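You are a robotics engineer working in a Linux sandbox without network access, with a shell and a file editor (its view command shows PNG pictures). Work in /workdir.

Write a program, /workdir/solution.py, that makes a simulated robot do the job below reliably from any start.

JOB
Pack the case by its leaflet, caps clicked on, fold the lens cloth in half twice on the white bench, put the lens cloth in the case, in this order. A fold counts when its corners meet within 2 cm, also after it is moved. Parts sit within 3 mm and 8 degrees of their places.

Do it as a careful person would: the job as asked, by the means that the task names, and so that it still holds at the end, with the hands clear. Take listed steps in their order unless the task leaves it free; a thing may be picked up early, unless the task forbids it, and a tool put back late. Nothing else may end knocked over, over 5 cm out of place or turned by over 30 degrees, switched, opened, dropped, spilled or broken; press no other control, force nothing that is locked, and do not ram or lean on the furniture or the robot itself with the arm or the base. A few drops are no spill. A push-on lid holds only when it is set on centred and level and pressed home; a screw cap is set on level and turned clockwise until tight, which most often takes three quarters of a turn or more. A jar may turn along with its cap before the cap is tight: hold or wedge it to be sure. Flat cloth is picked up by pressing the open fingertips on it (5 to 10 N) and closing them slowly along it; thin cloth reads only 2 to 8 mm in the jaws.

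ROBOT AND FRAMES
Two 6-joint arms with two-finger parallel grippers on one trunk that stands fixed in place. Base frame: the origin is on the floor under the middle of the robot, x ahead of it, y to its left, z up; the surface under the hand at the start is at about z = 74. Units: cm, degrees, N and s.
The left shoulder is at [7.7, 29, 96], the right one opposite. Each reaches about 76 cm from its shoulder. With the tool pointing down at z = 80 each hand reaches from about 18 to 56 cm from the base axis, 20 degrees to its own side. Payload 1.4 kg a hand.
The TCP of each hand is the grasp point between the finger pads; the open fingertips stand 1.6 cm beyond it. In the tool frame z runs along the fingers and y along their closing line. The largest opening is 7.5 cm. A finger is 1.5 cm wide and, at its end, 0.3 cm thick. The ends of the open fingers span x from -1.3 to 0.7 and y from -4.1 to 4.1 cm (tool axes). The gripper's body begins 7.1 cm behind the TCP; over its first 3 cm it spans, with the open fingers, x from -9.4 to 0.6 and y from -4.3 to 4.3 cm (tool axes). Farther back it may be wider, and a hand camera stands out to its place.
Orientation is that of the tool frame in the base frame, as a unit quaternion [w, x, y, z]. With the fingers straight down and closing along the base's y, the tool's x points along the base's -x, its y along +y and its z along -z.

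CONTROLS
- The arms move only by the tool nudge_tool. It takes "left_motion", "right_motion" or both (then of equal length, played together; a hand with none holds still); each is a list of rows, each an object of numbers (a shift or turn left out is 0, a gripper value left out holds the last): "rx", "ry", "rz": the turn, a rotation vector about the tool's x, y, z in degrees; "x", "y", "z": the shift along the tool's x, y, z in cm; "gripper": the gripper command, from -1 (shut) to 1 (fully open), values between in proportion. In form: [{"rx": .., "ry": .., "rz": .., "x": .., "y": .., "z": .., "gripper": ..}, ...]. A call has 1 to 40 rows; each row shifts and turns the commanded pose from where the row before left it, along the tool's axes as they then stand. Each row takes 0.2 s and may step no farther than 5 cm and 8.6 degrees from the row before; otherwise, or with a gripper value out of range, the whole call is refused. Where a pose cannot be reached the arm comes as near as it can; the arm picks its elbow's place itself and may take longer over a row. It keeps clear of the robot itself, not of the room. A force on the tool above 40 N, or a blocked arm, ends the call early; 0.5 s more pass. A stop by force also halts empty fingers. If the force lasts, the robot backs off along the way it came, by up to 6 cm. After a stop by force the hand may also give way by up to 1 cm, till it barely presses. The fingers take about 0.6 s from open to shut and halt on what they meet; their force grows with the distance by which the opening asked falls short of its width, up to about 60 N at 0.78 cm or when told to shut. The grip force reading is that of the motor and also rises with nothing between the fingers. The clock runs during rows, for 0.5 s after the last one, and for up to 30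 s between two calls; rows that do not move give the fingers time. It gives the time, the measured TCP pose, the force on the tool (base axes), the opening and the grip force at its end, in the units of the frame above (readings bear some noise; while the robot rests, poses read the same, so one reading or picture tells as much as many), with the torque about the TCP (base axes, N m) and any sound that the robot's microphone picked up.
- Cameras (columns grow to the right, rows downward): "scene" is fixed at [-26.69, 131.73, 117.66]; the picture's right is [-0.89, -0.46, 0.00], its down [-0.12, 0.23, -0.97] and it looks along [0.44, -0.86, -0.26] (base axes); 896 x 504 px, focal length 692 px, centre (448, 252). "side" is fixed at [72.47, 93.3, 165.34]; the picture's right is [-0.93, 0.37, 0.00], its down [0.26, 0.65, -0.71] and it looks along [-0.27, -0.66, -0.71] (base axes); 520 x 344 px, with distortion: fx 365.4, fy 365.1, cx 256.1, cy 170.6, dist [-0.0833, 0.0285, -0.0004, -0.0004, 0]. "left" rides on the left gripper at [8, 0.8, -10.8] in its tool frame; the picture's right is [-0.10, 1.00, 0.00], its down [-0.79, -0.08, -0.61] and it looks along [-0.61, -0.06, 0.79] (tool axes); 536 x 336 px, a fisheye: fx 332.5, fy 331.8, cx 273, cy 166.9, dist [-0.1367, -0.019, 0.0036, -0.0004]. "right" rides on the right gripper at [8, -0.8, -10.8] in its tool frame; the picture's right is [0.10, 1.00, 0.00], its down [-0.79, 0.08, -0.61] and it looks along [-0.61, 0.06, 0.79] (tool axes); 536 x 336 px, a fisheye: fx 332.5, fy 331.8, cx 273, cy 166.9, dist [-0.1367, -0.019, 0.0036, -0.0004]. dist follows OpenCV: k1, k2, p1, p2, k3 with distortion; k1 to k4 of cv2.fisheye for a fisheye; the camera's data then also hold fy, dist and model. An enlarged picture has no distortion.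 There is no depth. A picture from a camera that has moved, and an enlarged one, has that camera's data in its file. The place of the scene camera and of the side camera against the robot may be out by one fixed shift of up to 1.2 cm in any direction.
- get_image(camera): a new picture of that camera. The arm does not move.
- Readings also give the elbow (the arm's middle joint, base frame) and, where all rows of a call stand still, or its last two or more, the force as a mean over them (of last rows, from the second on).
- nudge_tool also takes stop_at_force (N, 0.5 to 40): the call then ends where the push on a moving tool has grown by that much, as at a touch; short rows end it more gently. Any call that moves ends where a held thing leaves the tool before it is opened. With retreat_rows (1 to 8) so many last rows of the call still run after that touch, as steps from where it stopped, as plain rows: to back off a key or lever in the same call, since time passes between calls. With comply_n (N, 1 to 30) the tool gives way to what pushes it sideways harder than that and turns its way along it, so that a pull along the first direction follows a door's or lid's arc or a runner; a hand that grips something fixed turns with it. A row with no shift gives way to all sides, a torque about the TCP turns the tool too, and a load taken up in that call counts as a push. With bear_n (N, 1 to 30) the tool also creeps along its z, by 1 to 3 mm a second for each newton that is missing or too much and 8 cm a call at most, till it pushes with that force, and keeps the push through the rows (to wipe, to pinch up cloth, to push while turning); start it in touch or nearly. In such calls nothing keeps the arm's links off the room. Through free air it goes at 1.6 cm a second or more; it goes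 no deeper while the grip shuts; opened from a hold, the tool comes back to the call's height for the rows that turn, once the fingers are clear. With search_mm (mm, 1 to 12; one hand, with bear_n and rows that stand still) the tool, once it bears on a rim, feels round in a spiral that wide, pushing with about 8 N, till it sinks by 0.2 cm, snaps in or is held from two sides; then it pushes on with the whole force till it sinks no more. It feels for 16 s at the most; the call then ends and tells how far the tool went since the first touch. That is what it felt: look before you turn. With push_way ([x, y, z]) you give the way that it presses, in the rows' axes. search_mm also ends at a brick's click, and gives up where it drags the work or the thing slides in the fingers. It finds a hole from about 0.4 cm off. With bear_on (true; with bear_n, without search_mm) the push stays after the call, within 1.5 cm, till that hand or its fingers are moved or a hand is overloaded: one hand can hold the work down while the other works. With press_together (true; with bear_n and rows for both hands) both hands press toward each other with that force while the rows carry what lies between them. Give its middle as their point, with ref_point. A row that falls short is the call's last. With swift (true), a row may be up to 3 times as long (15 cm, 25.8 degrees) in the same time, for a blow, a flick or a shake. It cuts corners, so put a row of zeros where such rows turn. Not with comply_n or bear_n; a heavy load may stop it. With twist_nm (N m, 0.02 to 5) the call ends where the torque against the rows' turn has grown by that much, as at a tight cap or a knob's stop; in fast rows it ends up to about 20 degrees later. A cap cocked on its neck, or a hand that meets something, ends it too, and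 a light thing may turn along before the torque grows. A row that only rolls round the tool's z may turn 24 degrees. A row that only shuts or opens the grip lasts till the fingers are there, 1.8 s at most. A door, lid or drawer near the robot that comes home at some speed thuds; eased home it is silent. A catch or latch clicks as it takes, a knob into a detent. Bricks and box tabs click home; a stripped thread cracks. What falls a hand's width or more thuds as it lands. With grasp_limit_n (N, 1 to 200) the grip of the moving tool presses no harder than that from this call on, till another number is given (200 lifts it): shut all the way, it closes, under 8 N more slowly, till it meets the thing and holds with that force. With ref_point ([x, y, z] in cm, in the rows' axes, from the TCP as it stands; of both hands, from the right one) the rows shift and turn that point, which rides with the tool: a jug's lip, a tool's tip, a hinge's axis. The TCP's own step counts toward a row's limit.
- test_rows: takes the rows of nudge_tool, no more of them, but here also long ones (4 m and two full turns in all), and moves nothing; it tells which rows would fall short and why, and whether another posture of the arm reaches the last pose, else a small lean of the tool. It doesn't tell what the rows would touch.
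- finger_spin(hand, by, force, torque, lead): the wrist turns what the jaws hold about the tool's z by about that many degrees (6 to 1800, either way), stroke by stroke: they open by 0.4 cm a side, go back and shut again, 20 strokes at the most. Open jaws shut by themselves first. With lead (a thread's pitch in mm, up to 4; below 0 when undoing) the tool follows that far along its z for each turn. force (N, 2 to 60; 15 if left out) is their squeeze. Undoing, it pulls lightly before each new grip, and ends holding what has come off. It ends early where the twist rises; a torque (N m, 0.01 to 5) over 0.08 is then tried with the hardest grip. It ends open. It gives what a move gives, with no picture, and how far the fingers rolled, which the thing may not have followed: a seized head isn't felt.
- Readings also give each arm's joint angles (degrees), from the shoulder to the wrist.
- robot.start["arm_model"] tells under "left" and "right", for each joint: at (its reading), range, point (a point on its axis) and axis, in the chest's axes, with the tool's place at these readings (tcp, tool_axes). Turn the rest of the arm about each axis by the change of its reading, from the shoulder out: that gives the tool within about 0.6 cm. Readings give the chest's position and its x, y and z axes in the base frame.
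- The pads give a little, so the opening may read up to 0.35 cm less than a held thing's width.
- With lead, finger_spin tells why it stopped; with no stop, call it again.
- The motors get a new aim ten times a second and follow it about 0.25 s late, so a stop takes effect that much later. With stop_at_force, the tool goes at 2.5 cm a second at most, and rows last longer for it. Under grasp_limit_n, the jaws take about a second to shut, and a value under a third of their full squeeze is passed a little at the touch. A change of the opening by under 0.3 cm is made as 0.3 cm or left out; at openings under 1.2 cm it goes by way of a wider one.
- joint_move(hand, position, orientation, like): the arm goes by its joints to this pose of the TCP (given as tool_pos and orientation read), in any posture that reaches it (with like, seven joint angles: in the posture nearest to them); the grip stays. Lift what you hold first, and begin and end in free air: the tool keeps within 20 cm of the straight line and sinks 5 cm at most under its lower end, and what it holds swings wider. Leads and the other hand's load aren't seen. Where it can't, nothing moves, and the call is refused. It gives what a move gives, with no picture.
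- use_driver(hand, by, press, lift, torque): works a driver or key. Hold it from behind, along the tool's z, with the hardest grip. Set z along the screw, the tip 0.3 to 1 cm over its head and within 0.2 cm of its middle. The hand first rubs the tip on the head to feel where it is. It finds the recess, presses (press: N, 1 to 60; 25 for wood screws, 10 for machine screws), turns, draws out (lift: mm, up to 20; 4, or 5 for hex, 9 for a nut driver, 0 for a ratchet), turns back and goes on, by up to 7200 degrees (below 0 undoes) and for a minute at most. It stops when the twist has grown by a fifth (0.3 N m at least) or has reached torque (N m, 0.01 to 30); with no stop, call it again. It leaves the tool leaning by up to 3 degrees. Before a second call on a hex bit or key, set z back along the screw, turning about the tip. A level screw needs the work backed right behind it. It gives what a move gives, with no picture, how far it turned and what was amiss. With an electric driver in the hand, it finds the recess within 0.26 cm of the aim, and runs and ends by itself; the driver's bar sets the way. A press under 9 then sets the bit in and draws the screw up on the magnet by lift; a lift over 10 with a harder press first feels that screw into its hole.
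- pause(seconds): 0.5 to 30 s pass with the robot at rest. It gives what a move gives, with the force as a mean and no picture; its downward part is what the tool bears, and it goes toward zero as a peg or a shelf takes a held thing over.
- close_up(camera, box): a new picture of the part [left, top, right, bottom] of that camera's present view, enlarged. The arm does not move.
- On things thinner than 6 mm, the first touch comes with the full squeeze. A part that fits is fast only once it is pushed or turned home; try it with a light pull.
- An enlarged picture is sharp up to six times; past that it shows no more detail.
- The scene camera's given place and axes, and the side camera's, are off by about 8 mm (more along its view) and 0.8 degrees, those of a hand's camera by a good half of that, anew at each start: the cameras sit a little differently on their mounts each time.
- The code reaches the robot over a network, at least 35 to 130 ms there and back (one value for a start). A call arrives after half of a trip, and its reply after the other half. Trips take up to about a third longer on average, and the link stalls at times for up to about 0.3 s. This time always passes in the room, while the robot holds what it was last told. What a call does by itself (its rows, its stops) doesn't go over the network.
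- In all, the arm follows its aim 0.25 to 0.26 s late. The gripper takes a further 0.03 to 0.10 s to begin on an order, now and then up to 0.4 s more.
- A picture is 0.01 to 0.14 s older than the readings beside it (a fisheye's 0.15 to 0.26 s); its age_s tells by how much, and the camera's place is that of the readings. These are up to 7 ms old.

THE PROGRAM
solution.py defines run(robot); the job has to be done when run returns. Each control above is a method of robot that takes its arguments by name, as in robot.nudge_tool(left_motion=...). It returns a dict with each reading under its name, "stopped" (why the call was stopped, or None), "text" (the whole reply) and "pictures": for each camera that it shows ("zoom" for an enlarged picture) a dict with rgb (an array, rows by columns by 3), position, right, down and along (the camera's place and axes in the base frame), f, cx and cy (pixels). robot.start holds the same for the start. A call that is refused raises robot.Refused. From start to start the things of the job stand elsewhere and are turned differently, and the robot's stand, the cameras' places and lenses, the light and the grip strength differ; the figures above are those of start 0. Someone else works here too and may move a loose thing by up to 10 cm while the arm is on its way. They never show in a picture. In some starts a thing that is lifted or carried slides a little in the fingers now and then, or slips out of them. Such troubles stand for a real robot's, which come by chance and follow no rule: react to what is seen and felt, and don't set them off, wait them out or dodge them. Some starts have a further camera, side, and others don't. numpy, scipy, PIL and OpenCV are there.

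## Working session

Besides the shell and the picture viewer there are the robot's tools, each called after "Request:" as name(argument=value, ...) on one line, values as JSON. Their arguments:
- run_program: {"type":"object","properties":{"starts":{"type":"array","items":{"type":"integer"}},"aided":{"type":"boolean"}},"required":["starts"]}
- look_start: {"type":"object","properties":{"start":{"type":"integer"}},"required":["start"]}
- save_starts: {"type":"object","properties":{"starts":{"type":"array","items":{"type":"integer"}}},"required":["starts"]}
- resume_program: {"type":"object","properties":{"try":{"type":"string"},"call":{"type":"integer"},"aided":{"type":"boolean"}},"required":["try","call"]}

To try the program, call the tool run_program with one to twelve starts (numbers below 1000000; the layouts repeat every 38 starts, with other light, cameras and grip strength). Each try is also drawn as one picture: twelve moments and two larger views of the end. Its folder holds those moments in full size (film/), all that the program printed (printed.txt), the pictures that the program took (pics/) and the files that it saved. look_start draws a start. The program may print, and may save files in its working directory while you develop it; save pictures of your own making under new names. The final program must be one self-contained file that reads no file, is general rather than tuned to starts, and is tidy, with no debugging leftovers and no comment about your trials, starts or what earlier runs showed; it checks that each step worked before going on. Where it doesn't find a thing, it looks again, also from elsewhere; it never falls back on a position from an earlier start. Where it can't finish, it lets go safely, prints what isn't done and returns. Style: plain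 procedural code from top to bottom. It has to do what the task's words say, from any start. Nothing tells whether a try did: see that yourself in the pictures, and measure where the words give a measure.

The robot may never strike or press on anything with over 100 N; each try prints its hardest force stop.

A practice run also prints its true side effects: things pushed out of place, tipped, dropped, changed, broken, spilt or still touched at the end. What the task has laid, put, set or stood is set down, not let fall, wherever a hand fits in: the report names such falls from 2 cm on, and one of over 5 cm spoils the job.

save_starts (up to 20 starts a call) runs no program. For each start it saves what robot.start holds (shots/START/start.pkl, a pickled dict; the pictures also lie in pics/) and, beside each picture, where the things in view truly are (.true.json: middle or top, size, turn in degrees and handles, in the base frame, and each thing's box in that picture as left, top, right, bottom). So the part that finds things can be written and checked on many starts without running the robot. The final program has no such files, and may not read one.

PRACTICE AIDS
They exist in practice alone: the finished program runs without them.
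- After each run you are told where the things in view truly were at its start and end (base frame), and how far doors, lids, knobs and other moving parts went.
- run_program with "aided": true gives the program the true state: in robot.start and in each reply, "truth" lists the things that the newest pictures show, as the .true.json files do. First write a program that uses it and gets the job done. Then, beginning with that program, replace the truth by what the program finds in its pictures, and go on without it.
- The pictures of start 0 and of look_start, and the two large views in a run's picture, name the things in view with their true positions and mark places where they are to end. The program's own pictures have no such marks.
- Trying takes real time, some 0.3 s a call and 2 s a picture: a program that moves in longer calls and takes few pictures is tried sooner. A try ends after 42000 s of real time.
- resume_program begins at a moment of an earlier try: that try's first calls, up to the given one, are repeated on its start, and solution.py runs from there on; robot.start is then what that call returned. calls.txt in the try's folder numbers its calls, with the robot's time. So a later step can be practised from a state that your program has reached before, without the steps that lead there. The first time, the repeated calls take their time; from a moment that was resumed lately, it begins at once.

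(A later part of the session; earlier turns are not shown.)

Request:
run_program(starts=[2850,2851,2852,2853,2854,2856,2857,2859,2860,2861,2869,2876], aided=true)

```text
start 2850: the program ran to its end; ended at 105 s after 57 calls; force stops 0; side effects: ck loupe is still touched; picture: runs/105_start2850/film.png
truly, at the start (base frame, cm): polish tin middle [50.0, -36.8, 75.6], turned -76.0 degrees; eye loupe middle [42.6, -5.4, 75.8], turned 135.0 degrees; lens brush middle [50.4, 5.6, 77.8], turned 85.0 degrees; dust blower middle [42.1, -26.5, 78.6], turned -91.0 degrees; swab tube middle [42.6, -18.0, 77.5], turned 134.0 degrees; lens cleaner middle [36.1, -23.1, 78.1], turned 18.0 degrees; cleaner cap middle [33.7, 13.6, 75.3], turned 55.0 degrees; swab cap middle [43.3, 4.5, 74.7], turned -6.0 degrees; polish cap middle [34.0, -12.3, 74.6], turned -91.0 degrees; lens cloth middle [58.3, 26.6, 74.0], its own corners [[41.6, 38.7, 74.1], [46.1, 10.9, 74.1], [74.1, 14.9, 74.1], [69.6, 42.7, 74.1]], 100% lying open; white bench top [64.0, 3.5, 74.0], turned -90.0 degrees; case top [58.0, -20.9, 74.5], turned -90.0 degrees; blue case middle [58.0, -14.5, 75.2], turned -90.0 degrees
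truly, at the end (base frame, cm): polish tin middle [50.0, -36.8, 75.6], turned -76.0 degrees; eye loupe middle [51.6, -7.9, 78.6], turned 146.0 degrees; lens brush middle [50.4, 5.6, 77.8], turned 85.0 degrees; dust blower middle [42.1, -26.5, 78.6], turned -91.0 degrees; swab tube middle [42.6, -18.0, 77.5], turned 134.0 degrees; lens cleaner middle [36.1, -23.1, 78.1], turned 18.0 degrees; cleaner cap middle [33.7, 13.6, 75.3], turned 55.0 degrees; swab cap middle [43.3, 4.5, 74.7], turned -6.0 degrees; polish cap middle [34.0, -12.3, 74.6], turned -91.0 degrees; lens cloth middle [58.3, 26.6, 74.0], its own corners [[41.6, 38.7, 74.1], [46.1, 10.9, 74.1], [74.1, 14.9, 74.1], [69.6, 42.7, 74.1]], 100% lying open; white bench top [64.0, 3.5, 74.0], turned -90.0 degrees; case top [58.0, -20.9, 74.5], turned -90.0 degrees; blue case middle [58.0, -14.5, 75.2], turned -90.0 degrees; leaflet middle [85.0, -0.8, 87.3], turned -88.0 degrees
CRASH  in move_part
    insert(hand, name, end)
    ~~~~~~^^^^^^^^^^^^^^^^^
  File "solution.py", line 1368, in insert
    for aside in ASIDE:
                 ^^^^^
TypeError: 'int' object is not iterable

PACK [('loupe', [-0.2, 0.2], 2.3, 0), ('tin', [-1.8, -34.9], -0.5, 0), ('blower', [-15.9, -18.4], -0.5, 0), ('brush', [-7.6, 7.5], -0.5, 0), ('cleaner', [-28.1, -15.0], -0.5, 0), ('swab tube', [-21.6, -16.1], -0.4, 0), ('tin cap', [-17.8, -10.4], -2.9, 0), ('swab cap', [-20.9, 6.4], -6.5, 0), ('cleaner cap', [-30.5, 21.7], -6.7, 0)]

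start 2851: the program ran to its end; ended at 109 s after 57 calls; force stops 0; side effects: ck loupe is still touched; picture: runs/105_start2851/film.png
truly, at the start (base frame, cm): polish tin middle [42.4, -23.5, 75.6], turned -41.0 degrees; eye loupe middle [42.0, -5.8, 75.8], turned 174.0 degrees; lens brush middle [38.9, 3.0, 77.8], turned -133.0 degrees; dust blower middle [56.3, -32.6, 78.6], turned 122.0 degrees; swab tube middle [37.0, 11.0, 77.5], turned -70.0 degrees; lens cleaner middle [44.4, 10.0, 78.1], turned 159.0 degrees; cleaner cap middle [44.2, 3.6, 75.3], turned 179.0 degrees; swab cap middle [35.8, -3.3, 74.7], turned -80.0 degrees; polish cap middle [31.0, -17.2, 74.6], turned -64.0 degrees; lens cloth middle [51.8, 36.0, 74.0], its own corners [[31.9, 41.8, 74.1], [45.4, 17.2, 74.1], [70.5, 30.3, 74.1], [57.1, 55.0, 74.1]], 100% lying open; white bench top [64.0, 8.5, 74.0], turned -90.0 degrees; case top [58.0, -15.9, 74.5], turned -90.0 degrees; blue case middle [58.0, -9.5, 75.2], turned -90.0 degrees
truly, at the end (base frame, cm): polish tin middle [42.4, -23.5, 75.6], turned -41.0 degrees; eye loupe middle [51.8, -3.1, 78.3], turned -177.0 degrees; lens brush middle [38.9, 3.0, 77.8], turned -133.0 degrees; dust blower middle [56.3, -32.6, 78.6], turned 122.0 degrees; swab tube middle [37.0, 11.0, 77.5], turned -70.0 degrees; lens cleaner middle [44.4, 10.0, 78.1], turned 159.0 degrees; cleaner cap middle [44.2, 3.6, 75.3], turned 179.0 degrees; swab cap middle [35.8, -3.3, 74.7], turned -80.0 degrees; polish cap middle [31.0, -17.2, 74.6], turned -64.0 degrees; lens cloth middle [51.8, 36.0, 74.0], its own corners [[31.9, 41.8, 74.1], [45.4, 17.2, 74.1], [70.5, 30.3, 74.1], [57.1, 55.0, 74.1]], 100% lying open; white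 bench top [64.0, 8.5, 74.0], turned -90.0 degrees; case top [58.0, -15.9, 74.5], turned -90.0 degrees; blue case middle [58.0, -9.5, 75.2], turned -90.0 degrees; leaflet middle [81.6, -6.2, 87.3], turned -94.0 degrees
CRASH  in move_part
    insert(hand, name, end)
    ~~~~~~^^^^^^^^^^^^^^^^^
  File "solution.py", line 1368, in insert
    for aside in ASIDE:
                 ^^^^^
TypeError: 'int' object is not iterable

PACK [('loupe', [-0.0, 0.0], 2.0, 0), ('tin', [-9.4, -26.6], -0.5, 0), ('blower', [-1.7, -29.5], -0.5, 0), ('brush', [-19.1, -0.1], -0.5, 0), ('cleaner', [-19.8, 13.1], -0.5, 0), ('swab tube', [-27.2, 7.9], -0.4, 0), ('tin cap', [-20.8, -20.3], -2.9, 0), ('swab cap', [-28.4, -6.4], -6.5, 0), ('cleaner cap', [-20.0, 6.7], -6.7, 0)]

start 2852: the program ran to its end; ended at 127 s after 57 calls; force stops 0; side effects: none; picture: runs/105_start2852/film.png
truly, at the start (base frame, cm): polish tin middle [32.6, -22.6, 75.6], turned 166.0 degrees; eye loupe middle [41.4, -40.7, 75.8], turned 97.0 degrees; lens brush middle [21.5, -10.8, 77.8], turned -116.0 degrees; dust blower middle [25.6, -33.8, 78.6], turned 62.0 degrees; swab tube middle [23.6, 0.8, 77.5], turned -37.0 degrees; lens cleaner middle [33.2, -13.3, 78.1], turned -110.0 degrees; cleaner cap middle [32.9, 4.2, 75.3], turned -62.0 degrees; swab cap middle [28.1, -8.2, 74.7], turned 176.0 degrees; polish cap middle [24.5, -19.0, 74.6], turned 15.0 degrees; lens cloth middle [42.8, 28.2, 74.0], its own corners [[23.9, 36.8, 74.1], [33.8, 10.5, 74.1], [60.5, 19.9, 74.1], [50.7, 46.2, 74.1]], 100% lying open; white bench top [54.0, 3.5, 74.0], turned -90.0 degrees; case top [48.0, -20.9, 74.5], turned -90.0 degrees; blue case middle [48.0, -14.5, 75.2], turned -90.0 degrees
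truly, at the end (base frame, cm): polish tin middle [32.6, -22.6, 75.6], turned 166.0 degrees; eye loupe middle [41.4, -40.7, 75.8], turned 97.0 degrees; lens brush middle [21.5, -10.8, 77.8], turned -116.0 degrees; dust blower middle [25.6, -33.8, 78.6], turned 62.0 degrees; swab tube middle [23.6, 0.8, 77.5], turned -37.0 degrees; lens cleaner middle [33.2, -13.3, 78.1], turned -110.0 degrees; cleaner cap middle [32.9, 4.2, 75.3], turned -62.0 degrees; swab cap middle [28.1, -8.2, 74.7], turned 176.0 degrees; polish cap middle [24.5, -19.0, 74.6], turned 15.0 degrees; lens cloth middle [42.8, 28.2, 74.0], its own corners [[23.9, 36.8, 74.1], [33.8, 10.5, 74.1], [60.5, 19.9, 74.1], [50.7, 46.2, 74.1]], 100% lying open; white bench top [54.0, 3.5, 74.0], turned -90.0 degrees; case top [48.0, -20.9, 74.5], turned -90.0 degrees
Not done: packing the case, folding the cloth, putting the cloth in the case, as the loupe does not get into its place.

start 2853: the program ran to its end; ended at 105 s after 58 calls; force stops 0; side effects: ck loupe is still touched; picture: runs/105_start2853/film.png
truly, at the start (base frame, cm): polish tin middle [36.9, -25.2, 75.6], turned 74.0 degrees; eye loupe middle [28.5, -16.0, 75.8], turned 165.0 degrees; lens brush middle [30.0, -2.8, 77.8], turned -88.0 degrees; dust blower middle [41.2, -35.3, 78.6], turned -59.0 degrees; swab tube middle [30.7, -26.0, 77.5], turned 82.0 degrees; lens cleaner middle [38.5, -1.5, 78.1], turned 165.0 degrees; cleaner cap middle [30.7, 6.8, 75.3], turned -12.0 degrees; swab cap middle [35.6, -8.3, 74.7], turned -61.0 degrees; polish cap middle [35.6, -15.6, 74.6], turned 8.0 degrees; lens cloth middle [47.3, 30.1, 74.0], its own corners [[30.4, 42.0, 74.1], [35.3, 14.3, 74.1], [63.3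, 18.6, 74.1], [58.5, 46.3, 74.1]], 100% lying open; white bench top [59.0, 3.5, 74.0], turned -90.0 degrees; case top [53.0, -20.9, 74.5], turned -90.0 degrees; blue case middle [53.0, -14.5, 75.2], turned -90.0 degrees; leaflet middle [76.4, -11.3, 87.3], turned -90.0 degrees
truly, at the end (base frame, cm): polish tin middle [36.9, -25.2, 75.6], turned 74.0 degrees; eye loupe middle [46.9, -8.1, 78.5], turned 146.0 degrees; lens brush middle [30.0, -2.8, 77.8], turned -88.0 degrees; dust blower middle [41.2, -35.3, 78.6], turned -59.0 degrees; swab tube middle [30.7, -26.0, 77.5], turned 82.0 degrees; lens cleaner middle [38.5, -1.5, 78.1], turned 165.0 degrees; cleaner cap middle [30.7, 6.8, 75.3], turned -12.0 degrees; swab cap middle [35.6, -8.3, 74.7], turned -61.0 degrees; polish cap middle [35.6, -15.6, 74.6], turned 8.0 degrees; lens cloth middle [47.3, 30.1, 74.0], its own corners [[30.4, 42.0, 74.1], [35.3, 14.3, 74.1], [63.3, 18.6, 74.1], [58.5, 46.3, 74.1]], 100% lying open; white bench top [59.0, 3.5, 74.0], turned -90.0 degrees; case top [53.0, -20.9, 74.5], turned -90.0 degrees; blue case middle [53.0, -14.5, 75.2], turned -90.0 degrees; leaflet middle [76.4, -11.3, 87.3], turned -90.0 degrees
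CRASH  in move_part
    insert(hand, name, end)
    ~~~~~~^^^^^^^^^^^^^^^^^
  File "solution.py", line 1368, in insert
    for aside in ASIDE:
                 ^^^^^
TypeError: 'int' object is not iterable

PACK [('loupe', [0.1, 0.0], 2.2, 1), ('tin', [-9.9, -23.3], -0.5, 0), ('blower', [-11.8, -27.2], -0.5, 0), ('brush', [-23.0, -0.9], -0.5, 0), ('cleaner', [-20.7, 6.6], -0.5, 0), ('swab tube', [-28.5, -24.1], -0.4, 0), ('tin cap', [-11.2, -13.7], -2.9, 0), ('swab cap', [-23.6, -6.4], -6.5, 0), ('cleaner cap', [-28.5, 14.9], -6.7, 0)]

start 2854: the program ran to its end; ended at 102 s after 53 calls; force stops 0; side effects: ck loupe is still touched; picture: runs/105_start2854/film.png
truly, at the start (base frame, cm): polish tin middle [31.2, -34.3, 75.6], turned -82.0 degrees; eye loupe middle [37.9, -22.4, 75.8], turned -93.0 degrees; lens brush middle [37.7, -28.2, 77.8], turned 51.0 degrees; dust blower middle [34.0, -43.2, 78.6], turned 106.0 degrees; swab tube middle [38.0, -8.8, 77.5], turned -84.0 degrees; lens cleaner middle [29.7, -26.4, 78.1], turned -116.0 degrees; cleaner cap middle [36.3, -3.0, 75.3], turned 171.0 degrees; swab cap middle [28.4, -4.0, 74.7], turned -64.0 degrees; polish cap middle [29.4, -19.3, 74.6], turned -78.0 degrees; lens cloth middle [47.6, 25.7, 74.0], its own corners [[33.2, 40.5, 74.1], [32.8, 12.4, 74.1], [61.1, 11.4, 74.1], [61.6, 39.5, 74.1]], 100% lying open; white bench top [59.0, -1.5, 74.0], turned -90.0 degrees; case top [53.0, -25.9, 74.5], turned -90.0 degrees; blue case middle [53.0, -19.5, 75.2], turned -90.0 degrees
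truly, at the end (base frame, cm): polish tin middle [31.2, -34.3, 75.6], turned -82.0 degrees; eye loupe middle [46.7, -13.1, 78.7], turned -93.0 degrees; lens brush middle [37.7, -28.2, 77.8], turned 51.0 degrees; dust blower middle [34.0, -43.2, 78.6], turned 106.0 degrees; swab tube middle [38.0, -8.8, 77.5], turned -84.0 degrees; lens cleaner middle [29.7, -26.4, 78.1], turned -116.0 degrees; cleaner cap middle [36.3, -3.0, 75.3], turned 171.0 degrees; swab cap middle [28.4, -4.0, 74.7], turned -64.0 degrees; polish cap middle [29.4, -19.3, 74.6], turned -78.0 degrees; lens cloth middle [47.6, 25.7, 74.0], its own corners [[33.2, 40.5, 74.1], [32.8, 12.4, 74.1], [61.1, 11.4, 74.1], [61.6, 39.5, 74.1]], 100% lying open; white bench top [59.0, -1.5, 74.0], turned -90.0 degrees; case top [53.0, -25.9, 74.5], turned -90.0 degrees; blue case middle [53.0, -19.5, 75.2], turned -90.0 degrees; leaflet middle [78.7, -11.6, 87.3], turned -82.0 degrees; lamp hood middle [47.5, 78.0, 76.8], turned -90.0 degrees
CRASH  in move_part
    insert(hand, name, end)
    ~~~~~~^^^^^^^^^^^^^^^^^
  File "solution.py", line 1368, in insert
    for aside in ASIDE:
                 ^^^^^
TypeError: 'int' object is not iterable

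PACK [('loupe', [-0.1, 0.0], 2.4, 0), ('tin', [-15.6, -27.4], -0.5, 0), ('blower', [-19.0, -30.1], -0.5, 0), ('brush', [-15.3, -21.3], -0.5, 0), ('cleaner', [-29.5, -13.3], -0.5, 0), ('swab tube', [-21.2, -1.9], -0.4, 0), ('tin cap', [-17.4, -12.4], -2.9, 0), ('swab cap', [-30.8, 2.9], -6.5, 0), ('cleaner cap', [-22.9, 10.1], -6.7, 0)]

start 2856: the program ran to its end; ended at 116 s after 59 calls; force stops 0; side effects: ck loupe is still touched; picture: runs/105_start2856/film.png
truly, at the start (base frame, cm): polish tin middle [41.8, -21.6, 75.6], turned -82.0 degrees; eye loupe middle [39.5, 15.6, 75.8], turned -176.0 degrees; lens brush middle [47.9, -7.6, 77.8], turned -89.0 degrees; dust blower middle [49.9, -42.2, 78.6], turned 51.0 degrees; swab tube middle [46.8, -27.7, 77.5], turned -31.0 degrees; lens cleaner middle [49.0, 2.8, 78.1], turned 37.0 degrees; cleaner cap middle [42.3, 2.3, 75.3], turned 174.0 degrees; swab cap middle [39.9, -7.7, 74.7], turned -107.0 degrees; polish cap middle [47.0, -13.1, 74.6], turned -7.0 degrees; lens cloth middle [54.9, 25.3, 74.0], its own corners [[39.0, 38.5, 74.1], [41.6, 10.4, 74.1], [69.9, 12.6, 74.1], [67.3, 40.6, 74.1]], 100% lying open; white bench top [69.0, 3.5, 74.0], turned -90.0 degrees; case top [63.0, -20.9, 74.5], turned -90.0 degrees; blue case middle [63.0, -14.5, 75.2], turned -90.0 degrees
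truly, at the end (base frame, cm): polish tin middle [41.8, -21.6, 75.6], turned -82.0 degrees; eye loupe middle [56.6, -8.1, 78.2], turned 174.0 degrees; lens brush middle [47.9, -7.6, 77.8], turned -89.0 degrees; dust blower middle [49.9, -42.2, 78.6], turned 51.0 degrees; swab tube middle [46.8, -27.7, 77.5], turned -31.0 degrees; lens cleaner middle [49.0, 2.8, 78.1], turned 37.0 degrees; cleaner cap middle [42.3, 2.3, 75.3], turned 174.0 degrees; swab cap middle [39.9, -7.7, 74.7], turned -107.0 degrees; polish cap middle [47.0, -13.1, 74.6], turned -7.0 degrees; lens cloth middle [54.9, 25.3, 74.0], its own corners [[39.0, 38.5, 74.1], [41.6, 10.4, 74.1], [69.9, 12.6, 74.1], [67.3, 40.6, 74.1]], 100% lying open; white bench top [69.0, 3.5, 74.0], turned -90.0 degrees; case top [63.0, -20.9, 74.5], turned -90.0 degrees; blue case middle [63.0, -14.5, 75.2], turned -90.0 degrees; leaflet middle [86.6, -16.5, 87.3], turned -96.0 degrees
CRASH  in move_part
    insert(hand, name, end)
    ~~~~~~^^^^^^^^^^^^^^^^^
  File "solution.py", line 1368, in insert
    for aside in ASIDE:
                 ^^^^^
TypeError: 'int' object is not iterable

PACK [('loupe', [-0.2, 0.0], 1.9, 1), ('tin', [-15.0, -19.7], -0.5, 0), ('blower', [-13.1, -34.1], -0.5, 0), ('brush', [-15.1, -5.7], -0.5, 0), ('cleaner', [-20.2, 10.9], -0.5, 0), ('swab tube', [-22.4, -25.8], -0.4, 0), ('tin cap', [-9.8, -11.2], -2.9, 0), ('swab cap', [-29.3, -5.8], -6.5, 0), ('cleaner cap', [-26.9, 10.4], -6.7, 0)]

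start 2857: the program ran to its end; ended at 100 s after 51 calls; force stops 0; side effects: ck loupe is still touched; picture: runs/105_start2857/film.png
truly, at the start (base frame, cm): polish tin middle [43.4, -37.6, 75.6], turned 42.0 degrees; eye loupe middle [34.4, -46.5, 75.8], turned 152.0 degrees; lens brush middle [44.0, -51.9, 77.8], turned -9.0 degrees; dust blower middle [35.2, -36.9, 78.6], turned -162.0 degrees; swab tube middle [35.6, -5.1, 77.5], turned -11.0 degrees; lens cleaner middle [41.9, -13.5, 78.1], turned -81.0 degrees; cleaner cap middle [32.6, -11.4, 75.3], turned 15.0 degrees; swab cap middle [36.3, -22.2, 74.7], turned -86.0 degrees; polish cap middle [42.9, -28.5, 74.6], turned -90.0 degrees; lens cloth middle [51.3, 12.5, 74.0], its own corners [[39.1, 29.1, 74.1], [34.8, 1.3, 74.1], [62.7, -3.5, 74.1], [67.0, 24.3, 74.1]], 100% lying open; white bench top [64.0, -11.5, 74.0], turned -90.0 degrees; case top [58.0, -35.9, 74.5], turned -90.0 degrees; blue case middle [58.0, -29.5, 75.2], turned -90.0 degrees
truly, at the end (base frame, cm): polish tin middle [43.4, -37.6, 75.6], turned 42.0 degrees; eye loupe middle [51.8, -23.0, 78.6], turned -139.0 degrees; lens brush middle [44.0, -51.9, 77.8], turned -9.0 degrees; dust blower middle [35.2, -36.9, 78.6], turned -162.0 degrees; swab tube middle [35.6, -5.1, 77.5], turned -11.0 degrees; lens cleaner middle [41.9, -13.5, 78.1], turned -81.0 degrees; cleaner cap middle [32.6, -11.4, 75.3], turned 15.0 degrees; swab cap middle [36.3, -22.2, 74.7], turned -86.0 degrees; polish cap middle [42.9, -28.5, 74.6], turned -90.0 degrees; lens cloth middle [51.3, 12.5, 74.0], its own corners [[39.1, 29.1, 74.1], [34.8, 1.3, 74.1], [62.7, -3.5, 74.1], [67.0, 24.3, 74.1]], 100% lying open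; white bench top [64.0, -11.5, 74.0], turned -90.0 degrees; case top [58.0, -35.9, 74.5], turned -90.0 degrees; blue case middle [58.0, -29.5, 75.2], turned -90.0 degrees; leaflet middle [81.1, -26.7, 87.3], turned -88.0 degrees; spot lens middle [42.5, 71.5, 74.5], turned -90.0 degrees; lamp hood middle [52.5, 68.0, 76.8], turned -90.0 degrees
CRASH  in move_part
    insert(hand, name, end)
    ~~~~~~^^^^^^^^^^^^^^^^^
  File "solution.py", line 1368, in insert
    for aside in ASIDE:
                 ^^^^^
TypeError: 'int' object is not iterable

PACK [('loupe', [-0.0, 0.1], 2.3, 1), ('tin', [-8.4, -20.7], -0.5, 0), ('blower', [-22.8, -13.8], -0.5, 0), ('brush', [-14.0, -35.0], -0.5, 0), ('cleaner', [-22.3, 9.6], -0.5, 0), ('swab tube', [-28.6, 11.8], -0.4, 0), ('tin cap', [-8.9, -11.6], -2.9, 0), ('swab cap', [-27.9, -5.3], -6.5, 0), ('cleaner cap', [-31.6, 11.7], -6.7, 0)]

start 2859: the program ran to its end; ended at 108 s after 54 calls; force stops 0; side effects: ck loupe is still touched; picture: runs/105_start2859/film.png
truly, at the start (base frame, cm): polish tin middle [53.3, -41.5, 75.6], turned -95.0 degrees; eye loupe middle [44.3, -42.1, 75.8], turned -132.0 degrees; lens brush middle [38.7, -37.8, 77.8], turned -90.0 degrees; dust blower middle [41.2, -32.2, 78.6], turned -104.0 degrees; swab tube middle [43.7, -1.0, 77.5], turned 175.0 degrees; lens cleaner middle [43.8, -10.0, 78.1], turned -67.0 degrees; cleaner cap middle [37.1, -3.0, 75.3], turned 165.0 degrees; swab cap middle [37.5, -13.6, 74.7], turned -15.0 degrees; polish cap middle [40.8, -20.0, 74.6], turned -3.0 degrees; lens cloth middle [46.6, 22.4, 74.0], its own corners [[30.4, 35.2, 74.1], [33.7, 7.2, 74.1], [61.9, 10.1, 74.1], [58.6, 38.0, 74.1]], 100% lying open; white bench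 top [64.0, -1.5, 74.0], turned -90.0 degrees; case top [58.0, -25.9, 74.5], turned -90.0 degrees; blue case middle [58.0, -19.5, 75.2], turned -90.0 degrees
truly, at the end (base frame, cm): polish tin middle [53.3, -41.5, 75.6], turned -95.0 degrees; eye loupe middle [51.8, -13.1, 78.5], turned -73.0 degrees; lens brush middle [38.7, -37.8, 77.8], turned -90.0 degrees; dust blower middle [41.2, -32.2, 78.6], turned -104.0 degrees; swab tube middle [43.7, -1.0, 77.5], turned 175.0 degrees; lens cleaner middle [43.8, -10.0, 78.1], turned -67.0 degrees; cleaner cap middle [37.1, -3.0, 75.3], turned 165.0 degrees; swab cap middle [37.5, -13.6, 74.7], turned -15.0 degrees; polish cap middle [40.8, -20.0, 74.6], turned -3.0 degrees; lens cloth middle [46.6, 22.4, 74.0], its own corners [[30.4, 35.2, 74.1], [33.7, 7.2, 74.1], [61.9, 10.1, 74.1], [58.6, 38.0, 74.1]], 100% lying open; white bench top [64.0, -1.5, 74.0], turned -90.0 degrees; case top [58.0, -25.9, 74.5], turned -90.0 degrees; blue case middle [58.0, -19.5, 75.2], turned -90.0 degrees; leaflet middle [82.8, -5.5, 87.3], turned -79.0 degrees
CRASH  in move_part
    insert(hand, name, end)
    ~~~~~~^^^^^^^^^^^^^^^^^
  File "solution.py", line 1368, in insert
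    for aside in ASIDE:
                 ^^^^^
TypeError: 'int' object is not iterable

PACK [('loupe', [-0.0, 0.0], 2.2, 1), ('tin', [1.5, -34.6], -0.5, 0), ('blower', [-16.8, -19.1], -0.5, 0), ('brush', [-19.3, -30.9], -0.5, 0), ('cleaner', [-20.4, 3.1], -0.5, 0), ('swab tube', [-20.5, 5.9], -0.4, 0), ('tin cap', [-11.0, -13.1], -2.9, 0), ('swab cap', [-26.7, -6.7], -6.5, 0), ('cleaner cap', [-27.1, 10.1], -6.7, 0)]

start 2860: the program ran to its end; ended at 103 s after 55 calls; force stops 0; side effects: ck loupe is still touched; picture: runs/105_start2860/film.png
truly, at the start (base frame, cm): polish tin middle [55.2, -37.2, 75.6], turned -91.0 degrees; eye loupe middle [40.8, -20.8, 75.8], turned 139.0 degrees; lens brush middle [49.8, 3.7, 77.8], turned -177.0 degrees; dust blower middle [47.3, -28.2, 78.6], turned -171.0 degrees; swab tube middle [41.3, -34.6, 77.5], turned 176.0 degrees; lens cleaner middle [48.4, -9.7, 78.1], turned 58.0 degrees; cleaner cap middle [38.2, 10.6, 75.3], turned -22.0 degrees; swab cap middle [43.0, -0.1, 74.7], turned 6.0 degrees; polish cap middle [41.1, -10.1, 74.6], turned 26.0 degrees; lens cloth middle [61.3, 31.5, 74.0], its own corners [[45.8, 45.1, 74.1], [47.6, 17.1, 74.1], [75.9, 18.3, 74.4], [74.2, 46.4, 74.1]], 100% lying open; white bench top [69.0, 8.5, 74.0], turned -90.0 degrees; case top [63.0, -15.9, 74.5], turned -90.0 degrees; blue case middle [63.0, -9.5, 75.2], turned -90.0 degrees
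truly, at the end (base frame, cm): polish tin middle [55.2, -37.2, 75.6], turned -91.0 degrees; eye loupe middle [56.7, -3.2, 78.5], turned 159.0 degrees; lens brush middle [49.8, 3.7, 77.8], turned -177.0 degrees; dust blower middle [47.3, -28.2, 78.6], turned -171.0 degrees; swab tube middle [41.3, -34.6, 77.5], turned 176.0 degrees; lens cleaner middle [48.4, -9.7, 78.1], turned 58.0 degrees; cleaner cap middle [38.2, 10.6, 75.3], turned -22.0 degrees; swab cap middle [43.0, -0.1, 74.7], turned 6.0 degrees; polish cap middle [41.1, -10.1, 74.6], turned 26.0 degrees; lens cloth middle [61.3, 31.5, 74.0], its own corners [[45.8, 45.1, 74.1], [47.6, 17.1, 74.1], [75.9, 18.3, 74.4], [74.2, 46.4, 74.1]], 100% lying open; white bench top [69.0, 8.5, 74.0], turned -90.0 degrees; case top [63.0, -15.9, 74.5], turned -90.0 degrees; blue case middle [63.0, -9.5, 75.2], turned -90.0 degrees; leaflet middle [87.3, 2.4, 87.3], turned -82.0 degrees
CRASH  in move_part
    insert(hand, name, end)
    ~~~~~~^^^^^^^^^^^^^^^^^
  File "solution.py", line 1368, in insert
    for aside in ASIDE:
                 ^^^^^
TypeError: 'int' object is not iterable

PACK [('loupe', [-0.1, -0.1], 2.2, 0), ('tin', [-1.6, -40.3], -0.5, 0), ('blower', [-15.7, -25.1], -0.5, 0), ('brush', [-13.2, 0.6], -0.5, 0), ('cleaner', [-20.8, -6.6], -0.5, 0), ('swab tube', [-27.9, -37.7], -0.4, 0), ('tin cap', [-15.7, -13.2], -2.9, 0), ('swab cap', [-26.2, -3.2], -6.5, 0), ('cleaner cap', [-31.0, 13.7], -6.7, 0)]

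start 2861: the program ran to its end; ended at 112 s after 57 calls; force stops 0; side effects: ck loupe is still touched; picture: runs/105_start2861/film.png
truly, at the start (base frame, cm): polish tin middle [38.0, -22.0, 75.6], turned -149.0 degrees; eye loupe middle [39.4, -46.9, 75.8], turned -65.0 degrees; lens brush middle [28.4, -19.5, 77.8], turned 173.0 degrees; dust blower middle [30.0, -39.6, 78.6], turned -156.0 degrees; swab tube middle [38.0, -32.6, 77.5], turned -173.0 degrees; lens cleaner middle [34.2, -14.1, 78.1], turned 105.0 degrees; cleaner cap middle [33.0, -5.1, 75.3], turned 153.0 degrees; swab cap middle [38.8, -6.2, 74.7], turned -56.0 degrees; polish cap middle [29.2, -28.3, 74.6], turned 79.0 degrees; lens cloth middle [51.2, 20.3, 74.0], its own corners [[39.4, 37.3, 74.1], [34.4, 9.7, 74.1], [62.2, 4.1, 74.1], [67.3, 31.7, 74.1]], 100% lying open; white bench top [59.0, -6.5, 74.0], turned -90.0 degrees; case top [53.0, -30.9, 74.5], turned -90.0 degrees; blue case middle [53.0, -24.5, 75.2], turned -90.0 degrees
truly, at the end (base frame, cm): polish tin middle [38.0, -22.0, 75.6], turned -149.0 degrees; eye loupe middle [46.8, -18.0, 78.4], turned -15.0 degrees; lens brush middle [28.4, -19.5, 77.8], turned 173.0 degrees; dust blower middle [30.0, -39.6, 78.6], turned -156.0 degrees; swab tube middle [38.0, -32.6, 77.5], turned -173.0 degrees; lens cleaner middle [34.2, -14.1, 78.1], turned 105.0 degrees; cleaner cap middle [33.0, -5.1, 75.3], turned 153.0 degrees; swab cap middle [38.8, -6.2, 74.7], turned -56.0 degrees; polish cap middle [29.2, -28.3, 74.6], turned 79.0 degrees; lens cloth middle [51.2, 20.3, 74.0], its own corners [[39.4, 37.3, 74.1], [34.4, 9.7, 74.1], [62.2, 4.1, 74.1], [67.3, 31.7, 74.1]], 100% lying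 open; white bench top [59.0, -6.5, 74.0], turned -90.0 degrees; case top [53.0, -30.9, 74.5], turned -90.0 degrees; blue case middle [53.0, -24.5, 75.2], turned -90.0 degrees; leaflet middle [78.4, -24.5, 87.3], turned -92.0 degrees; lamp hood middle [47.5, 73.0, 76.8], turned -90.0 degrees; spot lens middle [37.5, 76.5, 74.5], turned -90.0 degrees
CRASH  in move_part
    insert(hand, name, end)
    ~~~~~~^^^^^^^^^^^^^^^^^
  File "solution.py", line 1368, in insert
    for aside in ASIDE:
                 ^^^^^
TypeError: 'int' object is not iterable

PACK [('loupe', [-0.0, 0.1], 2.1, 1), ('tin', [-8.8, -10.1], -0.5, 0), ('blower', [-23.0, -21.5], -0.5, 0), ('brush', [-24.6, -7.6], -0.5, 0), ('cleaner', [-25.0, 4.0], -0.5, 0), ('swab tube', [-21.2, -20.7], -0.4, 0), ('tin cap', [-17.6, -16.4], -2.9, 0), ('swab cap', [-20.4, 5.7], -6.5, 0), ('cleaner cap', [-26.2, 13.0], -6.7, 0)]

start 2869: the program ran to its end; ended at 149 s after 78 calls; force stops 0; side effects: ck loupe is still touched; picture: runs/105_start2869/film.png
truly, at the start (base frame, cm): polish tin middle [31.9, -27.5, 75.6], turned 58.0 degrees; eye loupe middle [31.9, -35.8, 75.8], turned -111.0 degrees; lens brush middle [31.7, -1.7, 77.8], turned -168.0 degrees; dust blower middle [31.6, -43.4, 78.6], turned 43.0 degrees; swab tube middle [40.3, 0.8, 77.5], turned -103.0 degrees; lens cleaner middle [34.6, -11.9, 78.1], turned 15.0 degrees; cleaner cap middle [22.6, 9.1, 75.3], turned 179.0 degrees; swab cap middle [24.7, -2.9, 74.7], turned -143.0 degrees; polish cap middle [26.4, -17.6, 74.6], turned 80.0 degrees; lens cloth middle [42.9, 20.7, 74.0], its own corners [[26.6, 33.3, 74.1], [30.2, 5.4, 74.1], [58.3, 8.5, 74.1], [54.8, 36.4, 74.1]], 100% lying open; white bench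 top [54.0, -1.5, 74.0], turned -90.0 degrees; case top [48.0, -25.9, 74.5], turned -90.0 degrees; blue case middle [48.0, -19.5, 75.2], turned -90.0 degrees
truly, at the end (base frame, cm): polish tin middle [31.9, -27.5, 75.6], turned 58.0 degrees; eye loupe middle [41.8, -13.0, 78.3], turned -51.0 degrees; lens brush middle [31.7, -1.7, 77.8], turned -168.0 degrees; dust blower middle [31.6, -43.4, 78.6], turned 43.0 degrees; swab tube middle [40.3, 0.8, 77.5], turned -103.0 degrees; lens cleaner middle [34.6, -11.9, 78.1], turned 15.0 degrees; cleaner cap middle [22.6, 9.1, 75.3], turned 179.0 degrees; swab cap middle [24.7, -2.9, 74.7], turned -143.0 degrees; polish cap middle [26.4, -17.6, 74.6], turned 80.0 degrees; lens cloth middle [42.9, 20.7, 74.0], its own corners [[26.6, 33.3, 74.1], [30.2, 5.4, 74.1], [58.3, 8.5, 74.1], [54.8, 36.4, 74.1]], 100% lying open; white bench top [54.0, -1.5, 74.0], turned -90.0 degrees; case top [48.0, -25.9, 74.5], turned -90.0 degrees; blue case middle [48.0, -19.5, 75.2], turned -90.0 degrees; leaflet middle [72.8, -18.9, 87.3], turned -83.0 degrees; lamp hood middle [42.5, 78.0, 76.8], turned -90.0 degrees; spot lens middle [32.5, 81.5, 74.5], turned -90.0 degrees
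CRASH  in move_part
    insert(hand, name, end)
    ~~~~~~^^^^^^^^^^^^^^^^^
  File "solution.py", line 1368, in insert
    for aside in ASIDE:
                 ^^^^^
TypeError: 'int' object is not iterable

PACK [('loupe', [-0.0, 0.1], 2.0, 1), ('tin', [-9.9, -20.6], -0.5, 0), ('blower', [-16.4, -30.3], -0.5, 0), ('brush', [-16.3, 5.2], -0.5, 0), ('cleaner', [-19.6, 1.2], -0.5, 0), ('swab tube', [-13.9, 7.7], -0.4, 0), ('tin cap', [-15.4, -10.7], -2.9, 0), ('swab cap', [-29.5, 4.0], -6.5, 0), ('cleaner cap', [-31.6, 22.2], -6.7, 0)]

start 2876: the program ran to its end; ended at 114 s after 57 calls; force stops 0; side effects: ck loupe is still touched; picture: runs/105_start2876/film.png
truly, at the start (base frame, cm): polish tin middle [24.5, -43.8, 75.6], turned -166.0 degrees; eye loupe middle [31.7, -46.7, 75.8], turned -68.0 degrees; lens brush middle [36.9, -8.7, 77.8], turned 71.0 degrees; dust blower middle [27.4, -25.4, 78.6], turned -96.0 degrees; swab tube middle [21.1, -27.7, 77.5], turned 174.0 degrees; lens cleaner middle [30.7, -11.7, 78.1], turned -71.0 degrees; cleaner cap middle [26.6, -4.8, 75.3], turned -125.0 degrees; swab cap middle [34.0, -21.5, 74.7], turned 68.0 degrees; polish cap middle [30.3, -33.4, 74.6], turned 87.0 degrees; lens cloth middle [45.2, 15.0, 74.0], its own corners [[28.1, 26.5, 74.1], [33.5, -1.1, 74.1], [61.4, 3.9, 74.1], [56.0, 31.5, 74.1]], 100% lying open; white bench top [54.0, -11.5, 74.0], turned -90.0 degrees; case top [48.0, -35.9, 74.5], turned -90.0 degrees; blue case middle [48.0, -29.5, 75.2], turned -90.0 degrees; leaflet middle [72.5, -25.2, 87.3], turned -81.0 degrees
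truly, at the end (base frame, cm): polish tin middle [24.5, -43.8, 75.6], turned -166.0 degrees; eye loupe middle [41.7, -23.1, 78.4], turned -32.0 degrees; lens brush middle [36.9, -8.7, 77.8], turned 71.0 degrees; dust blower middle [27.4, -25.4, 78.6], turned -96.0 degrees; swab tube middle [21.1, -27.7, 77.5], turned 174.0 degrees; lens cleaner middle [30.7, -11.7, 78.1], turned -71.0 degrees; cleaner cap middle [26.6, -4.8, 75.3], turned -125.0 degrees; swab cap middle [34.0, -21.5, 74.7], turned 68.0 degrees; polish cap middle [30.3, -33.4, 74.6], turned 87.0 degrees; lens cloth middle [45.2, 15.0, 74.0], its own corners [[28.1, 26.5, 74.1], [33.5, -1.1, 74.1], [61.4, 3.9, 74.1], [56.0, 31.5, 74.1]], 100% lying open; white bench top [54.0, -11.5, 74.0], turned -90.0 degrees; case top [48.0, -35.9, 74.5], turned -90.0 degrees; blue case middle [48.0, -29.5, 75.2], turned -90.0 degrees; leaflet middle [72.5, -25.2, 87.3], turned -81.0 degrees; lamp hood middle [42.5, 68.0, 76.8], turned -90.0 degrees; spot lens middle [32.5, 71.5, 74.5], turned -90.0 degrees
CRASH  in move_part
    insert(hand, name, end)
    ~~~~~~^^^^^^^^^^^^^^^^^
  File "solution.py", line 1368, in insert
    for aside in ASIDE:
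                 ^^^^^
TypeError: 'int' object is not iterable

PACK [('loupe', [-0.1, -0.0], 2.1, 1), ('tin', [-17.3, -26.9], -0.5, 0), ('blower', [-20.6, -2.3], -0.5, 0), ('brush', [-11.1, 8.2], -0.5, 0), ('cleaner', [-23.5, 11.4], -0.5, 0), ('swab tube', [-33.1, -10.8], -0.4, 0), ('tin cap', [-11.5, -16.5], -2.9, 0), ('swab cap', [-20.2, -4.6], -6.5, 0), ('cleaner cap', [-27.6, 18.3], -6.7, 0)]
```

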